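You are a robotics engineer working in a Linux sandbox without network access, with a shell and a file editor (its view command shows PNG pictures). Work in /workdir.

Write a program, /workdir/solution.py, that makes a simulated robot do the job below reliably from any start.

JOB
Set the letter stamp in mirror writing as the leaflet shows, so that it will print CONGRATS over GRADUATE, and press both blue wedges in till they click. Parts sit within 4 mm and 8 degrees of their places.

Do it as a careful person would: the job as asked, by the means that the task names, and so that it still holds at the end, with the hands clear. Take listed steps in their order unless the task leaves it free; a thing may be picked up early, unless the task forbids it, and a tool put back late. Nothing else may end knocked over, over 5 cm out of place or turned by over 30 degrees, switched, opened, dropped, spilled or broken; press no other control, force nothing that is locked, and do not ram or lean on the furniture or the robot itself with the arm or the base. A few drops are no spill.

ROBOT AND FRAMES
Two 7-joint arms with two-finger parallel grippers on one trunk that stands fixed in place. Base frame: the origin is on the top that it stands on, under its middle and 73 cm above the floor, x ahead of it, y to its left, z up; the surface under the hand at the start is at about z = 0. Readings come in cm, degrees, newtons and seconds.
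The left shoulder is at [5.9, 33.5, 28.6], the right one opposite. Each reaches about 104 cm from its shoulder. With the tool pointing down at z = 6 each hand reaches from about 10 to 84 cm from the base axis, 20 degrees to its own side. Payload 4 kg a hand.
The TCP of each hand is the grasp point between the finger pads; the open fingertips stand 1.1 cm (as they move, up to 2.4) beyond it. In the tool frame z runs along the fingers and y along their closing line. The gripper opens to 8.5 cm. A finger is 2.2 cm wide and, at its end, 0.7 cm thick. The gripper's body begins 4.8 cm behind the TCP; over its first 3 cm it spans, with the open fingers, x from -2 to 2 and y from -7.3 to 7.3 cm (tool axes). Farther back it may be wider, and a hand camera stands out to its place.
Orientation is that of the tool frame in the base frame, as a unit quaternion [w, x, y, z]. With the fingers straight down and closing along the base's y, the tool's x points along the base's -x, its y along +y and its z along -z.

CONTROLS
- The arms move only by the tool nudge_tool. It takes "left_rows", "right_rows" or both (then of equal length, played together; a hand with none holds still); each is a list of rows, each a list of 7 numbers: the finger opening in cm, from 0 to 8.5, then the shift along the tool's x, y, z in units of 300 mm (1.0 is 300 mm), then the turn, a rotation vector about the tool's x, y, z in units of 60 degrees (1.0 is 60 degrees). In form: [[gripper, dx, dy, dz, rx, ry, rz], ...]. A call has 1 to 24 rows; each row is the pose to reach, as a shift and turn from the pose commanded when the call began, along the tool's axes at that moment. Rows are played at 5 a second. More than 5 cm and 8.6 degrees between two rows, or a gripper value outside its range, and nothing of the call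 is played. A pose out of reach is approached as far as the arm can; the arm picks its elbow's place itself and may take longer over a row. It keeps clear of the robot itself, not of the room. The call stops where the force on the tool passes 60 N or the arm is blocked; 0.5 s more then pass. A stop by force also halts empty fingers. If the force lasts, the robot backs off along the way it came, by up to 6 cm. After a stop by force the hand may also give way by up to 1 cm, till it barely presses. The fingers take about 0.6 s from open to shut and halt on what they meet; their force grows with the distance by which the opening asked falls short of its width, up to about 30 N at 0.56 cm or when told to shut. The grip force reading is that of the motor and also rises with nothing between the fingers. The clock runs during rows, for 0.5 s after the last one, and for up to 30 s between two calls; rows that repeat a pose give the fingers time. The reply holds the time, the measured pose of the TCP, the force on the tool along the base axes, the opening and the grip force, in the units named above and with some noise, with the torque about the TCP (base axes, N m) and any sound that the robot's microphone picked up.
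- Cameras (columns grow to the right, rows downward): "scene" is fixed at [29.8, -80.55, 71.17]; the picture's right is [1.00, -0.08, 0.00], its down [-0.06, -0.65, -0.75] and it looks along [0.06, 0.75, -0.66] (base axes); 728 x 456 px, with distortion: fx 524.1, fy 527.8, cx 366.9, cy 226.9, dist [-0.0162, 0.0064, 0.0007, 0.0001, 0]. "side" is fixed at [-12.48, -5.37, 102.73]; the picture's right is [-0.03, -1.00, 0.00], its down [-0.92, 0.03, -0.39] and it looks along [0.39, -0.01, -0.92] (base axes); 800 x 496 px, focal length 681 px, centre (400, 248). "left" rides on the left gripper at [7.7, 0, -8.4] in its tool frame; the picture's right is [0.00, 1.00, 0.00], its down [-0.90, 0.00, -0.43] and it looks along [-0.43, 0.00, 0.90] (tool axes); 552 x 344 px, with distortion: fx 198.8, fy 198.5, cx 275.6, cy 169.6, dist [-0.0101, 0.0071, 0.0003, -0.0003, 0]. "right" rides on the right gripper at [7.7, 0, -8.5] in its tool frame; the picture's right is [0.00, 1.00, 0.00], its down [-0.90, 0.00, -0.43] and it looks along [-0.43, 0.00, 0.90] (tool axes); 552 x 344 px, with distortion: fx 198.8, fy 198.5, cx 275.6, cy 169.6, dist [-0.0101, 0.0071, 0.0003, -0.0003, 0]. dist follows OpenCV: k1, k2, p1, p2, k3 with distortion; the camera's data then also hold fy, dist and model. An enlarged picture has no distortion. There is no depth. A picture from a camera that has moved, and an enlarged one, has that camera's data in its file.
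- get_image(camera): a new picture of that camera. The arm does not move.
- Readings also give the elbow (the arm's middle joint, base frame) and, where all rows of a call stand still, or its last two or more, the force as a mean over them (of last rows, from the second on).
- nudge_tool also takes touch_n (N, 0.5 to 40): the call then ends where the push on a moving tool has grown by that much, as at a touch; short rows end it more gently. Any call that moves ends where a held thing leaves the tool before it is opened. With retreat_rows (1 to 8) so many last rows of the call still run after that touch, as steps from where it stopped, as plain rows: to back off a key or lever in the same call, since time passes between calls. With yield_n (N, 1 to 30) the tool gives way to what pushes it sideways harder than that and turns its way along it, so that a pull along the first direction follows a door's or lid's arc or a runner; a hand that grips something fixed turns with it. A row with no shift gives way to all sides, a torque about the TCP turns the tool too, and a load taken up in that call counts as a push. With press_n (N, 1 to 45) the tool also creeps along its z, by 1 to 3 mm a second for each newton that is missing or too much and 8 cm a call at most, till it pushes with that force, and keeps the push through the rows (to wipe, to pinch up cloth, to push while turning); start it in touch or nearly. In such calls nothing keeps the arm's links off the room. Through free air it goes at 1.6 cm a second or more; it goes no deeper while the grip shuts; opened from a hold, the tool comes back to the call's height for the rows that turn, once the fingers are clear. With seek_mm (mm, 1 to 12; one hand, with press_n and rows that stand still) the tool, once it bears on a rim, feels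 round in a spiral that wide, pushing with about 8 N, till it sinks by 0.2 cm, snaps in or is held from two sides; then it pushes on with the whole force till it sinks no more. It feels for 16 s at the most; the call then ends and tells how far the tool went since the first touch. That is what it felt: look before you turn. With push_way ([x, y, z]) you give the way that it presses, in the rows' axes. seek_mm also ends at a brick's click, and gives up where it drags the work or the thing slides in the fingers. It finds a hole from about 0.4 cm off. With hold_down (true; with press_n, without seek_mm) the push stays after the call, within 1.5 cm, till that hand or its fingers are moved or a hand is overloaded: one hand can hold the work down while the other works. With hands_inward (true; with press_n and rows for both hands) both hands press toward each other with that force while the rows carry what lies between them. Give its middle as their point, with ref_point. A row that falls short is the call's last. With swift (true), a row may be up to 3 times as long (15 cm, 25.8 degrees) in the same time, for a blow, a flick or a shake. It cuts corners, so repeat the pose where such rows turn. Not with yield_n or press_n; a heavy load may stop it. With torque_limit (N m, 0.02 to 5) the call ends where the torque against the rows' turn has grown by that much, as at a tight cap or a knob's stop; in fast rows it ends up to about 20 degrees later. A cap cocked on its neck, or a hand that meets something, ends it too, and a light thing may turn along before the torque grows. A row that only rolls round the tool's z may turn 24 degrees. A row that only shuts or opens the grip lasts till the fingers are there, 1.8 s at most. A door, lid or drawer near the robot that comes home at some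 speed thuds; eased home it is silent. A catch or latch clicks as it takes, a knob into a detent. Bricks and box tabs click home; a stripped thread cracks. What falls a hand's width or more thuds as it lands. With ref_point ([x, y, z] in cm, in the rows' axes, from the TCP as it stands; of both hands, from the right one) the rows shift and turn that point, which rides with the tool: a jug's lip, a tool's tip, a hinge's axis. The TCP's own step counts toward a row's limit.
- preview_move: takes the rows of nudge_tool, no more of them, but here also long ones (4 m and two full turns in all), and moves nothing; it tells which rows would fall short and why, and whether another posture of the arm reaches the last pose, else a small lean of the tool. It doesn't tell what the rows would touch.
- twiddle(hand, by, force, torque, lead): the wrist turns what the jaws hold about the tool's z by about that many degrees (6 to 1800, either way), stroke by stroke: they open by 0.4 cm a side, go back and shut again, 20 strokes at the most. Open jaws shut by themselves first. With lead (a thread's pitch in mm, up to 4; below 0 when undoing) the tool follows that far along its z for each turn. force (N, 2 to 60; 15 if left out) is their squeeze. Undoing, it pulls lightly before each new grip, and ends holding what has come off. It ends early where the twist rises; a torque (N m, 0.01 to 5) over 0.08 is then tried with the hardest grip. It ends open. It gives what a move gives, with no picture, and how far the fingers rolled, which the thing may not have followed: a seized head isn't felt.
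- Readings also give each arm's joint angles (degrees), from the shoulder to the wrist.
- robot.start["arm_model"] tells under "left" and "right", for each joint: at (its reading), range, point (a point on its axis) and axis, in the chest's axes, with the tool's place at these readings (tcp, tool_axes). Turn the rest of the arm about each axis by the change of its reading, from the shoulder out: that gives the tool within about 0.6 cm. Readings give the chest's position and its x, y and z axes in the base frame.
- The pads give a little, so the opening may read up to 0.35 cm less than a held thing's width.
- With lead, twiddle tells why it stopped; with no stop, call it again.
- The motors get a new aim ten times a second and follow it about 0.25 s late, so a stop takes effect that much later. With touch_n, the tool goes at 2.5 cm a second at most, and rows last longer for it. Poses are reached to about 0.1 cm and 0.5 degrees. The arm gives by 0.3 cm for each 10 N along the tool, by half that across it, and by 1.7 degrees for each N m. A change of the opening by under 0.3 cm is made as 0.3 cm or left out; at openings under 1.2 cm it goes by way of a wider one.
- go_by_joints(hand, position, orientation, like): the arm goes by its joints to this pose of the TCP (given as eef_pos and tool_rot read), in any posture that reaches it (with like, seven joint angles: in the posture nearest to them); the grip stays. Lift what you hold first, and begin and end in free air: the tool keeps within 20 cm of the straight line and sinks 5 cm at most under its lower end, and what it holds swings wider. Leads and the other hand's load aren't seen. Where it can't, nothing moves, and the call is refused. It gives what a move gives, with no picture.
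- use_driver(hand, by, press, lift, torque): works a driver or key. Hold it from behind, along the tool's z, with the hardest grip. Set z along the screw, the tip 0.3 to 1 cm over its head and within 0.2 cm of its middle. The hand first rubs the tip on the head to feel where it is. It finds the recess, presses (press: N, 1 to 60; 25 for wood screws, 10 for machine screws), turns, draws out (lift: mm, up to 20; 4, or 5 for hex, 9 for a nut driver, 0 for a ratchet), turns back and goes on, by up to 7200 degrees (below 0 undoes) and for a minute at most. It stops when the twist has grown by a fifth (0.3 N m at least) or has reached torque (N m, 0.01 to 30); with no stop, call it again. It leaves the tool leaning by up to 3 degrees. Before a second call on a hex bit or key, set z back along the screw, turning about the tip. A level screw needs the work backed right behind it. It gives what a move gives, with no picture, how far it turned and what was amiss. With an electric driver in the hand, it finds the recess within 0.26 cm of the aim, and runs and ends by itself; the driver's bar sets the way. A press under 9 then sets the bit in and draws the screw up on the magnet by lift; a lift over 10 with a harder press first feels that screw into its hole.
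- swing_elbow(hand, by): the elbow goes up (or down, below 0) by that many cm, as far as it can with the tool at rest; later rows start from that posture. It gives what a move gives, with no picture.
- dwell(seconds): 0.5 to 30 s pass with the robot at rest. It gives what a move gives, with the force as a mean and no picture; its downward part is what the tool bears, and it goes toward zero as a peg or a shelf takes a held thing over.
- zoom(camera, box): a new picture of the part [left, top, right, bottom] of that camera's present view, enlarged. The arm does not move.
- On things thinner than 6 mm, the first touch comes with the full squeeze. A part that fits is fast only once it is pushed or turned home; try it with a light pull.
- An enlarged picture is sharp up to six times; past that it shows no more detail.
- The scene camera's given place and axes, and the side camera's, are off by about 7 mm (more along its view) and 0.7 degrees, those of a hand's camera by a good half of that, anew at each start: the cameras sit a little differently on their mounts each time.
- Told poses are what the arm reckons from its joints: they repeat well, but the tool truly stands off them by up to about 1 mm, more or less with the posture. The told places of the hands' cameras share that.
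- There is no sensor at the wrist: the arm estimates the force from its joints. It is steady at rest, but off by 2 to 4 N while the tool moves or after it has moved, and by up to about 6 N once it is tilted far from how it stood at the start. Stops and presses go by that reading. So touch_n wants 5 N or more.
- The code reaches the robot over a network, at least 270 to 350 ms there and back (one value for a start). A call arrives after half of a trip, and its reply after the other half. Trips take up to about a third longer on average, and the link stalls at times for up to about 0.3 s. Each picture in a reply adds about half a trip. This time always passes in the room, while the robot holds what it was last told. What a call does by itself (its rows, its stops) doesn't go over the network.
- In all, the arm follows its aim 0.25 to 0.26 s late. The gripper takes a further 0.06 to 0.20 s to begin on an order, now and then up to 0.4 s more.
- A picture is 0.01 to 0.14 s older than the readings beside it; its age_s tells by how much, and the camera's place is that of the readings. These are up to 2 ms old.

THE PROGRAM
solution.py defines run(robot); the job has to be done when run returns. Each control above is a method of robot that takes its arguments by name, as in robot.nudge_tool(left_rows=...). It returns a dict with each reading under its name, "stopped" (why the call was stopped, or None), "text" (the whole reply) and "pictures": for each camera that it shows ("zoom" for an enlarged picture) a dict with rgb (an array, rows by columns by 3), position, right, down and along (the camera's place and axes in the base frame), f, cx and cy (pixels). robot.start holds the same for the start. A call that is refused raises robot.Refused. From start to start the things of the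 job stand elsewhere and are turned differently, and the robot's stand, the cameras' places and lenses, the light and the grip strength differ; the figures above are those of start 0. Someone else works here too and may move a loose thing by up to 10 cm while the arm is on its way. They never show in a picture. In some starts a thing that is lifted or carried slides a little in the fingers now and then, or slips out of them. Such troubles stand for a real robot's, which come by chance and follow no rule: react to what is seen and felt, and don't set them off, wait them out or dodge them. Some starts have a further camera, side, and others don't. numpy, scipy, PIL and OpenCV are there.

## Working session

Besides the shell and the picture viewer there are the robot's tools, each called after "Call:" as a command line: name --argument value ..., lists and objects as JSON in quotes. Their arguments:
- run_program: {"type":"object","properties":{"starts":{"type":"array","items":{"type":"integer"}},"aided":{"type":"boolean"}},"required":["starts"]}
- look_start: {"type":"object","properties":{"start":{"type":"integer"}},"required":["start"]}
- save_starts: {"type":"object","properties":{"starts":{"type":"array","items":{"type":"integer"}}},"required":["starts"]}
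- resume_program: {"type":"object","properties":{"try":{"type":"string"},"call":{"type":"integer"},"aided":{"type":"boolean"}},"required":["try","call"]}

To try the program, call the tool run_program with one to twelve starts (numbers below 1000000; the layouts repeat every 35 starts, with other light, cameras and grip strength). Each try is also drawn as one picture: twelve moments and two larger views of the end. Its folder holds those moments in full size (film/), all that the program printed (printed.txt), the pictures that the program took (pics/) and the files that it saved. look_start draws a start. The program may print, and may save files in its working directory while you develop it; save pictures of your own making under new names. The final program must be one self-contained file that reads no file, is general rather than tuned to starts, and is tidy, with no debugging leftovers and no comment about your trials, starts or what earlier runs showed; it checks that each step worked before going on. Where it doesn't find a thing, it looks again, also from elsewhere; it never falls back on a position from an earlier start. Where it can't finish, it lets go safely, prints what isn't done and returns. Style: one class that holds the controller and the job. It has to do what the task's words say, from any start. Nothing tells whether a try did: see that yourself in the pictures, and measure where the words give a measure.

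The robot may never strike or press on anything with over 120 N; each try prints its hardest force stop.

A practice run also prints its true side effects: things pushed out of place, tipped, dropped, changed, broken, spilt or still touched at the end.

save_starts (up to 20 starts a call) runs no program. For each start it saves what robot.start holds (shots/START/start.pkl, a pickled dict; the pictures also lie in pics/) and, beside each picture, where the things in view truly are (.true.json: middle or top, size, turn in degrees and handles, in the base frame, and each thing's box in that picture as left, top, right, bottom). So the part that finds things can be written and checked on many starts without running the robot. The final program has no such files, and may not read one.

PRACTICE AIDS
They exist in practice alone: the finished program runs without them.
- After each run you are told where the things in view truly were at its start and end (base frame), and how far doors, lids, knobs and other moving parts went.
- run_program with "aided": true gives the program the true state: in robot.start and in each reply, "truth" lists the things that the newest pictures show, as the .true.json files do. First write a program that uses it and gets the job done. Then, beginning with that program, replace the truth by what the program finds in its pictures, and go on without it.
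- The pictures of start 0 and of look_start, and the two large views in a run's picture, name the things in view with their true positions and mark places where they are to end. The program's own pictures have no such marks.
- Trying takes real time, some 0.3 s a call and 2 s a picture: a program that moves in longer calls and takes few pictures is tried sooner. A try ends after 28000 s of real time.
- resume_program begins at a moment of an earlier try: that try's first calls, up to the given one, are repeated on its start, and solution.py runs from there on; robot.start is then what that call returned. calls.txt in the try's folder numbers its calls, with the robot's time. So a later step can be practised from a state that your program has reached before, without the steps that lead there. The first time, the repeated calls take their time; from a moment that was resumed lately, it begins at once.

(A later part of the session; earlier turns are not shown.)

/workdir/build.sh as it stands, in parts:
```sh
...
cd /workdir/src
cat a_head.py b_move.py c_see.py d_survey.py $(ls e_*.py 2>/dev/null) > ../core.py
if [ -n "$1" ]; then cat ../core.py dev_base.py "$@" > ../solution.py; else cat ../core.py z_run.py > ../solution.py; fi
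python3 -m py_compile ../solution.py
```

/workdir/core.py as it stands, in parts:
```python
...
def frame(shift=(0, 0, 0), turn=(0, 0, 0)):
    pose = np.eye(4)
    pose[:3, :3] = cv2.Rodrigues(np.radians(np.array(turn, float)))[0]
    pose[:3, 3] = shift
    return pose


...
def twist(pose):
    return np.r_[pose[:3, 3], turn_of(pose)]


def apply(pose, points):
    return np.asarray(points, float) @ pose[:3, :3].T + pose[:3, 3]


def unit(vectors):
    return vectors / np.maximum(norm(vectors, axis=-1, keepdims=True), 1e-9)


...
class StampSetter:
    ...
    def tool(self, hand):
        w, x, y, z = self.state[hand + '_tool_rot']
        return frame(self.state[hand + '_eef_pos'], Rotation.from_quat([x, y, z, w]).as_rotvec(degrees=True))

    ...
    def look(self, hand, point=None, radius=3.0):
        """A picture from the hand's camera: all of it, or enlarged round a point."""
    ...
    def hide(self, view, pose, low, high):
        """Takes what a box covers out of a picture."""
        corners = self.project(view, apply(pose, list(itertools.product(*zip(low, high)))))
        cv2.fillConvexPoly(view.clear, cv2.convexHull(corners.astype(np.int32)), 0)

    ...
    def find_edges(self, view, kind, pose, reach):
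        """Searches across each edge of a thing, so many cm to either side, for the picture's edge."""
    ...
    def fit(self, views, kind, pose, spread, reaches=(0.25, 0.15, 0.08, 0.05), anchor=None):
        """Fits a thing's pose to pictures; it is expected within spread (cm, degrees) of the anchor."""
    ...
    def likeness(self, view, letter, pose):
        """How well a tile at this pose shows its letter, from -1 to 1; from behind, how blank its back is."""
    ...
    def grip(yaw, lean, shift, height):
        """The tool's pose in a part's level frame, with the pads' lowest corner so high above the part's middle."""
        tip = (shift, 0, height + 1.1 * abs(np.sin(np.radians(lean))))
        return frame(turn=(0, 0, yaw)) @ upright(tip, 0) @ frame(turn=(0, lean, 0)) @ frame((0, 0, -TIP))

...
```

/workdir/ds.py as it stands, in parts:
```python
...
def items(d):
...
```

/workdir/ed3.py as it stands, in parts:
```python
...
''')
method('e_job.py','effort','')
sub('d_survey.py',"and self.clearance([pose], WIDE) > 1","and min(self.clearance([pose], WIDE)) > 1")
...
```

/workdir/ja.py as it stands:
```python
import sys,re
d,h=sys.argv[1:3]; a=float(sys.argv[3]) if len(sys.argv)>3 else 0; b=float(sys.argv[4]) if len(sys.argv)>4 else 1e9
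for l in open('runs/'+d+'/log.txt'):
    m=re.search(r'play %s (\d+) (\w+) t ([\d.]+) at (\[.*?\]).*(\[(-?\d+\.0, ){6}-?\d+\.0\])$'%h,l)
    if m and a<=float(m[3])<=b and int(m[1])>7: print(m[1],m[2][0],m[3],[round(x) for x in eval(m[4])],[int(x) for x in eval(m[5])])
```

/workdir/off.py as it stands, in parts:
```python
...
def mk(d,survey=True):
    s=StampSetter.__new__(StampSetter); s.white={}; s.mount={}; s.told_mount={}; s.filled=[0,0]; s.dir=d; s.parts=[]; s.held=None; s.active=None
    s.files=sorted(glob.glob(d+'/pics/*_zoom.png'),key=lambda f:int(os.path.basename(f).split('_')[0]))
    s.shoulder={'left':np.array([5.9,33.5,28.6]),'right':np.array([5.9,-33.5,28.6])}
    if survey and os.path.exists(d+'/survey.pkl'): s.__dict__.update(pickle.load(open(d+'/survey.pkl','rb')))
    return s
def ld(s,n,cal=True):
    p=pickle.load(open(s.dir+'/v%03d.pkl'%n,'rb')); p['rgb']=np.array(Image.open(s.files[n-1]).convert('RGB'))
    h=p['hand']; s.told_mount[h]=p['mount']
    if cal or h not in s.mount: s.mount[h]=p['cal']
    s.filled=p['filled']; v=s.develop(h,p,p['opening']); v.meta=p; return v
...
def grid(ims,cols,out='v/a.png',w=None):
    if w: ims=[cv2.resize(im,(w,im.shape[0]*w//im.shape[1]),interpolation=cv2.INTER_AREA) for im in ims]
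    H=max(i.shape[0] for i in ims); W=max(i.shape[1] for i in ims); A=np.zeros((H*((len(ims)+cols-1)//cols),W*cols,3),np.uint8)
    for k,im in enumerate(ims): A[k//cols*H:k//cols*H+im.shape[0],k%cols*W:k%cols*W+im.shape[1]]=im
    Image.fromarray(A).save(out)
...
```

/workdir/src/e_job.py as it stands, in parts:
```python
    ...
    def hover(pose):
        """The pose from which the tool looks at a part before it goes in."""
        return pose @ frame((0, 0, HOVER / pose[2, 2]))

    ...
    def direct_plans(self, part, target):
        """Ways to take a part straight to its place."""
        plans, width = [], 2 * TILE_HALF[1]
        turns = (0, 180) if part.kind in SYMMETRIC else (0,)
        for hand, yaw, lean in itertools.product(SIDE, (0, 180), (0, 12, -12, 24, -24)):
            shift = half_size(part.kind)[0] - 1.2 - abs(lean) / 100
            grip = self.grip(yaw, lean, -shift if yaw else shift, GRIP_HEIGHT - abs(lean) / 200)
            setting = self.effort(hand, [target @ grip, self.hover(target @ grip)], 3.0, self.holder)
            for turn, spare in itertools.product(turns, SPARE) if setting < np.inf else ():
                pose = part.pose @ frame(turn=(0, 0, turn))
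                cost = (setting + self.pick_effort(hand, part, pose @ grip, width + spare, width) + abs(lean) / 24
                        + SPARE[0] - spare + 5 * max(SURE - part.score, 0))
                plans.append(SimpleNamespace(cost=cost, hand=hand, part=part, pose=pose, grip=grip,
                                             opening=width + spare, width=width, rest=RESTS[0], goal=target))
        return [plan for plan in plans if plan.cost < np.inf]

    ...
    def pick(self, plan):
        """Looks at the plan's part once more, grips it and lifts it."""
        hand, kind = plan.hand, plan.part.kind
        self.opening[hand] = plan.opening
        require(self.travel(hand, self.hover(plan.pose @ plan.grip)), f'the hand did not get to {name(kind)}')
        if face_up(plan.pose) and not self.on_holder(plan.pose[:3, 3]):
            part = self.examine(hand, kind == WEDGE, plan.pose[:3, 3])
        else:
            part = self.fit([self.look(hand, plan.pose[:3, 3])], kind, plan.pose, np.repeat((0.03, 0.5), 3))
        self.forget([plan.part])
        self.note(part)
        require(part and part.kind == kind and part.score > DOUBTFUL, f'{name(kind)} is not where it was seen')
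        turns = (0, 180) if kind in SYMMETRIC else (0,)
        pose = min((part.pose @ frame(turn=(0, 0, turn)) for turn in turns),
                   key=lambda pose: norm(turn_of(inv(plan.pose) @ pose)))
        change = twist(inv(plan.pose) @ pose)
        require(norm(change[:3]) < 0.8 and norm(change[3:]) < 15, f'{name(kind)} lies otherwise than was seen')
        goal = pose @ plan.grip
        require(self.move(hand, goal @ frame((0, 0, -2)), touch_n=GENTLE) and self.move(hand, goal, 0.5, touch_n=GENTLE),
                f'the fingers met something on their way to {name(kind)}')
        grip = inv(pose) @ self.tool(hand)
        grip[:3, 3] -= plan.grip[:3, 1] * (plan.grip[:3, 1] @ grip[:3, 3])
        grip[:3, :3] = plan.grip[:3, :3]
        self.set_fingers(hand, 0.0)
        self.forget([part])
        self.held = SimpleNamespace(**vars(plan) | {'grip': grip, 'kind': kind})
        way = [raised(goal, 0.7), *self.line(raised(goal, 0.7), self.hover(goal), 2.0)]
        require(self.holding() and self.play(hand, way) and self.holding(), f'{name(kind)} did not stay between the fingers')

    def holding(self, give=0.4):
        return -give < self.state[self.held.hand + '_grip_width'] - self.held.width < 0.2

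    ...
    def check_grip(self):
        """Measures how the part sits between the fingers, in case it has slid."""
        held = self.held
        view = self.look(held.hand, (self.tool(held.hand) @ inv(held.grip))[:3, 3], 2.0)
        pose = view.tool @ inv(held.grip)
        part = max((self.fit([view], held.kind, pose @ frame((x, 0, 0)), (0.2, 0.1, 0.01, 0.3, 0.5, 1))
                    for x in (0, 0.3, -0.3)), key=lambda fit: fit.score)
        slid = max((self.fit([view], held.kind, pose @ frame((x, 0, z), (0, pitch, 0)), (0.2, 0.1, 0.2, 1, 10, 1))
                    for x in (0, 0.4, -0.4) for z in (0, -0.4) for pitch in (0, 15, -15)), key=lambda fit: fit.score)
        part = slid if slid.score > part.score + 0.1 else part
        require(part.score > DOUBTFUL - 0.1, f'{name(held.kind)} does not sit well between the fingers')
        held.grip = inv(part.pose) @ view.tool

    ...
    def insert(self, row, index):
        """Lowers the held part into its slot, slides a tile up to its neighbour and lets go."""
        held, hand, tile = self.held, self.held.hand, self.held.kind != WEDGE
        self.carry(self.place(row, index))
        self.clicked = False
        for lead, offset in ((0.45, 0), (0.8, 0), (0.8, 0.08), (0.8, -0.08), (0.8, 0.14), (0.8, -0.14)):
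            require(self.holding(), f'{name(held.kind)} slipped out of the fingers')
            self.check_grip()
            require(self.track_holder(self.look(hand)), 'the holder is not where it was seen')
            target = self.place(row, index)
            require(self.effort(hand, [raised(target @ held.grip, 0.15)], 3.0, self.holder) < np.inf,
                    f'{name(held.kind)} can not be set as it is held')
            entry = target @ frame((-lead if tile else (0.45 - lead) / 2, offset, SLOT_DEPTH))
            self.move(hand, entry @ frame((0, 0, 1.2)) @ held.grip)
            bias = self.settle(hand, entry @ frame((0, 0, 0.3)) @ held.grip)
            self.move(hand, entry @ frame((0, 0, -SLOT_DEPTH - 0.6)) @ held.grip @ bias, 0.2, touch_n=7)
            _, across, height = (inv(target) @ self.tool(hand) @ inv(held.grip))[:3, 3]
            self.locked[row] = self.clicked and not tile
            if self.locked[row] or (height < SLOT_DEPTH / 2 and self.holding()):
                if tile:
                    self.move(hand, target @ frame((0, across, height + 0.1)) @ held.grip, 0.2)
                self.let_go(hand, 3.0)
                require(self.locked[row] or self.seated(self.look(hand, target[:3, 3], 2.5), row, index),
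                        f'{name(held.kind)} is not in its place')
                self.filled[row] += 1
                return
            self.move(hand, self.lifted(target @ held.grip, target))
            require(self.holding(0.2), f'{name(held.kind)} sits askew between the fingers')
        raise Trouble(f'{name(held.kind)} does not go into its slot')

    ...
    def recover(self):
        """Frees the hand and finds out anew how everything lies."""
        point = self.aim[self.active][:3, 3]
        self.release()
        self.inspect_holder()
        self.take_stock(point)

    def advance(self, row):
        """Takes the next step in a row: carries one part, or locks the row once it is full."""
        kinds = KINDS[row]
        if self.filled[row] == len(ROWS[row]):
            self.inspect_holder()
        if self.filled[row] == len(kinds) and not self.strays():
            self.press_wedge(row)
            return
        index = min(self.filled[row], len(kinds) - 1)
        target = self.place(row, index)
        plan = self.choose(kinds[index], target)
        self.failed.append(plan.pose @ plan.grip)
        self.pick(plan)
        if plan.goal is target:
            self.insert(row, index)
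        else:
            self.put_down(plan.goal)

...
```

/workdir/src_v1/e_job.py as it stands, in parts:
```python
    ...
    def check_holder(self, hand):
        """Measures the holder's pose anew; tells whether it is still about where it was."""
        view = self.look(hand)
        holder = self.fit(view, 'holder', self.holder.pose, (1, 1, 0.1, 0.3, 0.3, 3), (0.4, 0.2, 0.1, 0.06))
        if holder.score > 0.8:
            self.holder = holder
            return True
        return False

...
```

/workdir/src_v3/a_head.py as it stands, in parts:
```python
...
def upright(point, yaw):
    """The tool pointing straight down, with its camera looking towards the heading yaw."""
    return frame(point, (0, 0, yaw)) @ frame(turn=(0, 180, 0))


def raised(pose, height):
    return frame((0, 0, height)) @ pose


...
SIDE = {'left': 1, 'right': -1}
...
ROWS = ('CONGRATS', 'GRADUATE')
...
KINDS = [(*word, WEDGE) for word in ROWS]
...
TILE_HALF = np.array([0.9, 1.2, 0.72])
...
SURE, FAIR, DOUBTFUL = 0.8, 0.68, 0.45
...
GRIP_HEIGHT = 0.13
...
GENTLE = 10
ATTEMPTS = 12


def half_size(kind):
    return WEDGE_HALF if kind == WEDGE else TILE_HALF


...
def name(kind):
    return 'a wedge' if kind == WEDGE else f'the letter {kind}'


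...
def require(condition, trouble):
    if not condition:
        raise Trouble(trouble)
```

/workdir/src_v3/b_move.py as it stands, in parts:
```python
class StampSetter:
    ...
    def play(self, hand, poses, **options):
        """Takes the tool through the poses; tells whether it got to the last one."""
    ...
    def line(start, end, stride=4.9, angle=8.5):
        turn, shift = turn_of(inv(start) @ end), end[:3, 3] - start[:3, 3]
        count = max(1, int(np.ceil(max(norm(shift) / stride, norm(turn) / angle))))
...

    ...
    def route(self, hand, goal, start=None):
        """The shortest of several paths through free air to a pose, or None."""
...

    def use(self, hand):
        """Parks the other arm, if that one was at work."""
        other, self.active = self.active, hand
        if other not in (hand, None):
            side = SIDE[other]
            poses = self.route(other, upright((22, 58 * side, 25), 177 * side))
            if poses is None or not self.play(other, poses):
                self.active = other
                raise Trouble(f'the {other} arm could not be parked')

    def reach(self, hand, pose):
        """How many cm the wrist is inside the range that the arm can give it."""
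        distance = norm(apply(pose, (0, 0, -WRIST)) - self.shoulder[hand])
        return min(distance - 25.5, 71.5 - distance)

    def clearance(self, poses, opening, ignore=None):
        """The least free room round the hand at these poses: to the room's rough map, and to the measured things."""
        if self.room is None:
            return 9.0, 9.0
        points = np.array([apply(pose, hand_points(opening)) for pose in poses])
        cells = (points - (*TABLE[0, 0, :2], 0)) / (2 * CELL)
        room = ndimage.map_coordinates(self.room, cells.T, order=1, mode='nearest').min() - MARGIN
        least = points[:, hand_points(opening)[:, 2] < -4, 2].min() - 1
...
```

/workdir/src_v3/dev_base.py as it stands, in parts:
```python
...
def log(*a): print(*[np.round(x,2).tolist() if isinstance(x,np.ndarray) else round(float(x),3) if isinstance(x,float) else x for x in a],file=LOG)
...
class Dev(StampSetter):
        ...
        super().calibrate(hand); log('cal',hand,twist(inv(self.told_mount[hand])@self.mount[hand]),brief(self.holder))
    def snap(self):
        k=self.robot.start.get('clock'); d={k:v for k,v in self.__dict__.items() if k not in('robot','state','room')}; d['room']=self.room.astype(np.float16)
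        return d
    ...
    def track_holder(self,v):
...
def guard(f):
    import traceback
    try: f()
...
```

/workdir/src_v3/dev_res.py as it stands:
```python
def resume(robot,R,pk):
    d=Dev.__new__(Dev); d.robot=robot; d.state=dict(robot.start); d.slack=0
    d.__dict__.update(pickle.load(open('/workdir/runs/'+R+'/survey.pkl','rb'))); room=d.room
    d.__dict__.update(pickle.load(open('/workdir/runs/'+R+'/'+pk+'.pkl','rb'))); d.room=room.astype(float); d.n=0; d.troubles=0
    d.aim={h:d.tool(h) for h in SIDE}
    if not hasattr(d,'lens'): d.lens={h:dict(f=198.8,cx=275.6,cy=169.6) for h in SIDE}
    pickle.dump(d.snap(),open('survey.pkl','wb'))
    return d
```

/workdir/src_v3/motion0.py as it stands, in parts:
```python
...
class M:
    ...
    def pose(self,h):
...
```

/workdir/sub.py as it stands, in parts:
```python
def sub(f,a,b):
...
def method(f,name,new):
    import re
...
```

View /workdir/v/a.png

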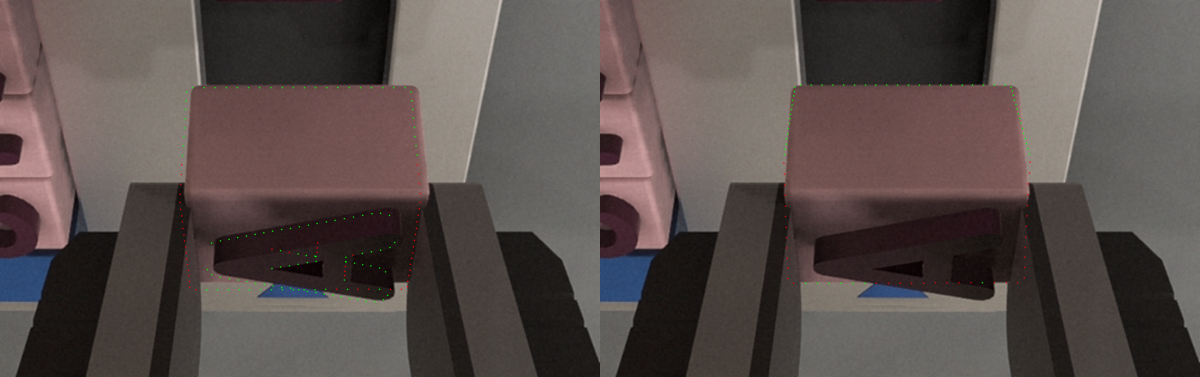

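```bash
cd /workdir && cat > t.py <<'EOF'
from off import *
s=mk('runs/020_start16')
v=ld(s,111); g=s.grip(180,-24,.54,.01)
P=v.tool@inv(g)
for x in (0,.3,-.3):
    f=s.fit([v],'A',P@frame((x,0,0)),(0.2, 0.1, 0.01, 0.3, 0.5, 1)); print(round(f.score,2),twist(inv(P)@f.pose),s.likeness(v,'A',f.pose),s.find_edges(v,'A',f.pose,.12).support,unit(apply(inv(f.pose),v.pose[:3,3])))
n=lambda a:np.repeat(np.clip((a-np.percentile(a,2))/(np.percentile(a,98)-np.percentile(a,2))*255,0,255).astype(np.uint8)[...,None],3,2)
grid([n(v.layers[0]),n(v.layers[2]),n(v.layers[4]),v.meta['rgb']*v.clear[...,None]],2)
EOF
python3 t.py
```

```text
0.28 [ 0.05 -0.07  0.   -0.07  0.62  0.18] 0.0061816853 0.5455641238356287 [0.82 0.01 0.57]
0.28 [ 0.06 -0.07  0.   -0.07  0.61  0.18] 0.006225109 0.545476591418149 [0.82 0.01 0.57]
0.28 [ 0.05 -0.07 -0.   -0.07  0.63  0.19] 0.0063103605 0.5457188902125375 [0.82 0.01 0.57]
```

View /workdir/v/a.png

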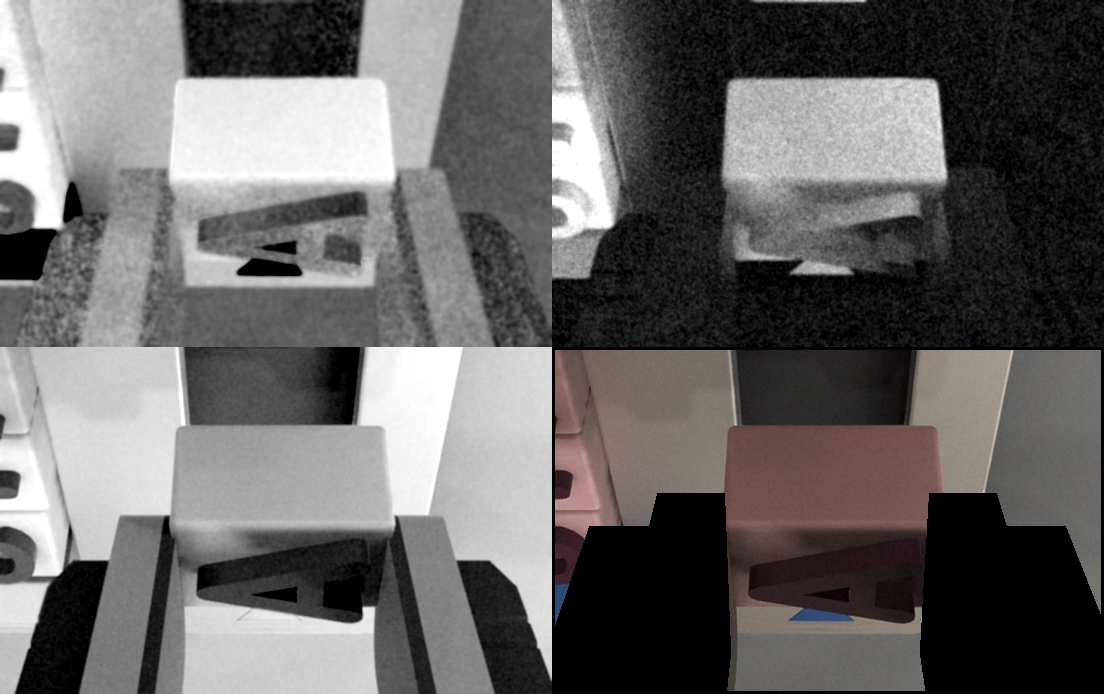

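```bash
cd /workdir && cat > ed4.py <<'EOF'
from sub import *
method('b_move.py','use','''
    def use(self, hand):
        """Parks the other arm, if that one was at work."""
        if self.active not in (hand, None):
            self.park(self.active)
        self.active = hand

    def park(self, hand):
        """Takes an arm out to its side, and unwinds it there if need be."""
        poses = self.route(hand, upright((22, 58 * SIDE[hand], 25), 177 * SIDE[hand]))
        require(poses is not None and self.play(hand, poses), f'the {hand} arm could not be parked')
        if self.wound(hand):
            with contextlib.suppress(self.robot.Refused):
                self.state.update(self.robot.go_by_joints(hand=hand, position=self.state[hand + '_eef_pos'],
                                                          orientation=self.state[hand + '_tool_rot'], like=POSTURE))
            self.aim[hand] = self.tool(hand)

    def wound(self, hand):
        """Whether the upper arm has tipped over backwards, which sends the first joint towards its end."""
        turn, tip = self.state[hand + '_joint angles'][:2]
        return tip < -25 or abs(turn) > 140
''')
sub('a_head.py','''ATTEMPTS = 12
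''','''ATTEMPTS = 12

# Joint angles of a parked arm, and the tool's leans towards the row with how far back it then grips a part.
POSTURE = [-80, 20, -30, 115, 15, 65, 60]
LEANS = {0: 1.2, 12: 1.32, -12: 1.2, 24: 1.44, -24: 1.0}
''')
sub('e_job.py','''        for hand, yaw, lean in itertools.product(SIDE, (0, 180), (0, 12, -12, 24, -24)):
            shift = half_size(part.kind)[0] - 1.2 - abs(lean) / 100
            grip = self.grip(yaw, lean, -shift if yaw else shift, GRIP_HEIGHT - abs(lean) / 200)
''','''        for hand, (yaw, s), (lean, back) in itertools.product(SIDE, ((0, 1), (180, -1)), LEANS.items()):
            grip = self.grip(yaw, s * lean, s * (half_size(part.kind)[0] - back), GRIP_HEIGHT - abs(lean) / 200)
''')
sub('e_job.py','''        way = [raised(goal, 0.7), *self.line(raised(goal, 0.7), self.hover(goal), 2.0)]
        require(self.holding() and self.play(hand, way) and self.holding(), f'{name(kind)} did not stay between the fingers')
''','''        require(self.holding(), f'{name(kind)} was not caught between the fingers')
        self.play(hand, [raised(goal, 0.7), *self.line(raised(goal, 0.7), self.hover(goal), 2.0)])
        require(self.holding() and self.tool(hand)[2, 3] > goal[2, 3] + 3, f'{name(kind)} was not lifted')
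''')
sub('e_job.py','''        slid = max((self.fit([view], held.kind, pose @ frame((x, 0, z), (0, pitch, 0)), (0.2, 0.1, 0.2, 1, 10, 1))
                    for x in (0, 0.4, -0.4) for z in (0, -0.4) for pitch in (0, 15, -15)), key=lambda fit: fit.score)
        part = slid if slid.score > part.score + 0.1 else part
''','''        fits = [self.fit([view], held.kind, pose @ frame((x, 0, z), (0, pitch, 0)), (0.2, 0.1, 0.2, 1, 10, 1))
                for x in (0, 0.4, -0.4) for z in (0, -0.4) for pitch in (0, 15, -15)]
        slid = [fit for fit in fits if fit.score > max(part.score + 0.1, DOUBTFUL)
                and unit(apply(inv(fit.pose), view.pose[:3, 3]))[2] > 0.3]
        part = max(slid, key=lambda fit: fit.score, default=part)
''')
sub('e_job.py','''            require(self.track_holder(self.look(hand)), 'the holder is not where it was seen')
''','''            view = self.look(hand)
            self.hide(view, view.tool @ inv(held.grip), -TILE_HALF - 0.2, TILE_HALF + 0.2)
            require(self.track_holder(view), 'the holder is not where it was seen')
''')
sub('e_job.py','''        kinds = KINDS[row]
        if self.filled[row] == len(ROWS[row]):
''','''        kinds = KINDS[row]
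        if self.active and self.wound(self.active):
            self.park(self.active)
        if self.filled[row] == len(ROWS[row]):
''')
sub('dev_base.py','''    def snap(self):''','''    def park(self,hand):
        super().park(hand); log('PARKED',hand,self.state['clock'],np.round(self.state[hand+'_joint angles']),np.array(self.state[hand+'_eef_pos']),self.state['text'][:200].replace('\\n',' / ') if 'joints' in self.state['text'] else '')
    def snap(self):''')
EOF
python3 ed4.py && cat > src/dev_t.py <<'EOF'
def run(robot):
    d=resume(robot,'020_start23','trouble1')
    def go():
        d.recover()
        while d.filled[0]<8: d.advance(0)
    guard(go)
EOF
./build.sh dev_res.py dev_t.py
```

```text
(no output)
```

Call:
resume_program --try "020_start23" --call 219

```text
start 23: the program ran to its end; ended at 548 s after 81 calls; force stops 0; side effects: none; picture: runs/021_start23/film.png
truly, at the start (base frame, cm): stamp holder middle [39.6, 10.4, 1.2], turned -179.0 degrees; letter c tile middle [24.7, 18.5, 1.3], turned 11.0 degrees; letter o tile middle [42.9, 36.5, 1.1], turned -170.0 degrees; letter n tile middle [33.3, 36.1, 1.1], turned -104.0 degrees; letter g tile middle [46.7, -6.2, 0.9], turned -173.0 degrees; letter r tile middle [41.2, -26.9, 1.3], turned 168.0 degrees; letter a tile middle [29.9, -27.3, 1.3], turned -158.0 degrees; letter t tile middle [18.8, -16.0, 0.9], turned -2.0 degrees; letter s tile middle [28.7, -20.4, 1.3], turned 91.0 degrees; letter g tile middle [41.4, -14.6, 1.3], turned -180.0 degrees; letter r tile middle [22.4, -19.4, 1.3], turned 77.0 degrees; letter a tile middle [24.1, -2.5, 1.3], turned -129.0 degrees; letter d tile middle [41.8, 28.0, 1.3], turned 48.0 degrees; letter u tile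 middle [20.2, 13.8, 1.2], turned 44.0 degrees; letter a tile middle [20.8, 2.8, 1.3], turned 178.0 degrees; letter t tile middle [39.7, 36.1, 1.1], turned -6.0 degrees
truly, at the end (base frame, cm): stamp holder middle [39.6, 10.5, 1.2], turned -179.0 degrees; letter c tile middle [32.5, 8.1, 2.2], turned -179.0 degrees; letter o tile middle [34.3, 8.1, 2.2], turned 1.0 degrees; letter n tile middle [36.1, 8.2, 2.2], turned -179.0 degrees; letter g tile middle [46.7, -6.2, 0.9], turned -173.0 degrees; letter r tile middle [41.2, -26.9, 1.3], turned 168.0 degrees; letter a tile middle [29.9, -27.3, 1.3], turned -158.0 degrees; letter t tile middle [43.3, 8.3, 2.2], turned -179.0 degrees; letter s tile middle [45.2, 8.3, 2.2], turned -179.0 degrees; letter g tile middle [37.9, 8.2, 2.2], turned -179.0 degrees; letter r tile middle [39.7, 8.2, 2.2], turned -179.0 degrees; letter a tile middle [24.1, -2.5, 1.3], turned -128.0 degrees; letter d tile middle [41.8, 28.0, 1.3], turned 48.0 degrees; letter u tile middle [20.2, 13.8, 1.1], turned 45.0 degrees; letter a tile middle [41.5, 8.3, 2.2], turned -179.0 degrees; letter t tile middle [28.1, 20.9, 1.3], turned -136.0 degrees
```

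```bash
cd /workdir && grep 'PARKED\|TROUBLE\|INFEAS\|PLAN' runs/021_start23/log.txt | cut -c1-220; grep -B2 -A1 joints runs/021_start23/calls.txt; python3 ja.py 021_start23 left; python3 ja.py 021_start23 right
```

```text
PARKED left 414.4 [-91.0, 4.0, -35.0, 114.0, 3.0, 62.0, 58.0] [21.93, 57.96, 24.82] 
PLAN direct left R [22.31, -19.46, 0.9, 0.96, 0.37, 76.88] s0.87 v1.00 cost 0.567 grip [-0.8, 0.0, 2.65, 0.0, -12.0, 0.0] open 3.3 slack 0 rest [0.0, 0.0, 0.0] 1.3s
PARKED left 456.8 [-95.0, 4.0, -40.0, 114.0, 3.0, 62.0, 57.0] [22.05, 57.98, 25.15] clock: 456.8 / left_eef_pos: [22.05, 57.98, 25.15] / left_tool_rot: [-0.004, 1.0, -0.028, 0.001] / left_wrist_force: [-1.2, 0.1, 0.0] / 
PLAN direct left A [20.81, 2.9, 1.14, -0.1, 0.59, 178.19] s0.92 v1.00 cost 0.099 grip [-0.3, 0.0, 2.53, 0.0, -0.0, 0.0] open 3.3 slack 0 rest [0.0, 0.0, 0.0] 2.0s
PLAN direct left T [18.74, -15.95, 0.65, 0.79, 0.11, -2.66] s0.93 v1.00 cost 0.141 grip [-0.3, 0.0, 2.53, 0.0, -0.0, 0.0] open 3.3 slack 0 rest [0.0, 0.0, 0.0] 1.6s
PLAN direct left S [28.65, -20.46, 0.92, 1.63, 0.39, 89.99] s0.89 v1.00 cost 0.056 grip [-0.3, 0.0, 2.53, 0.0, -0.0, 0.0] open 3.3 slack 0 rest [0.0, 0.0, 0.0] 1.7s
224 401.4 s zoom
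225 406.3 s nudge_tool
226 414.4 s go_by_joints
227 415.3 s preview_move
16 T 406.3 [22, 58, 25] [63, -56, 62, 117, 48, 95, -8]
30 T 424.1 [22, -21, 8] [-87, -63, -132, 60, -34, 82, 50]
15 T 436.6 [41, 8, 7] [-115, -56, -116, 97, -53, 76, 15]
8 F 443.1 [41, 8, 5] [-117, -59, -117, 97, -55, 74, 17]
30 T 456.8 [22, 58, 25] [-95, 4, -40, 114, 3, 62, 57]
17 T 463.1 [21, 3, 8] [37, 31, -35, 124, 32, 34, -94]
8 F 482.1 [42, 8, 5] [13, 44, -33, 106, 35, 41, -66]
24 T 494.8 [18, -16, 8] [42, 64, -70, 90, 62, 73, 61]
23 T 508.8 [44, 8, 7] [10, 42, -36, 103, 33, 46, -63]
8 F 515.1 [44, 8, 5] [11, 45, -33, 103, 35, 43, -64]
12 T 524.8 [29, -21, 8] [44, 61, -52, 70, 46, 71, -6]
12 T 535.8 [45, 8, 7] [9, 44, -36, 100, 33, 47, -61]
8 F 542.4 [46, 8, 5] [11, 46, -33, 101, 35, 44, -63]
```

```bash
cd /workdir && sed -i 's/POSTURE = \[-80, 20, -30, 115, 15, 65, 60\]/POSTURE = [-10, 4, 48, 115, 0, 62, 60]/' src/a_head.py && python3 - <<'EOF'
from sub import *
sub('dev_base.py',""",self.state['text'][:200].replace('\\n',' / ') if 'joints' in self.state['text'] else '')""",")")
sub('dev_base.py',"super().park(hand); log('PARKED',hand,","w=self.wound(hand); super().park(hand); log('PARKED','WOUND' if w else '',hand,")
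EOF
./build.sh dev_run.py; tail -2 solution.py
```

```text
def run(robot):
    guard(Dev(robot).run)
```

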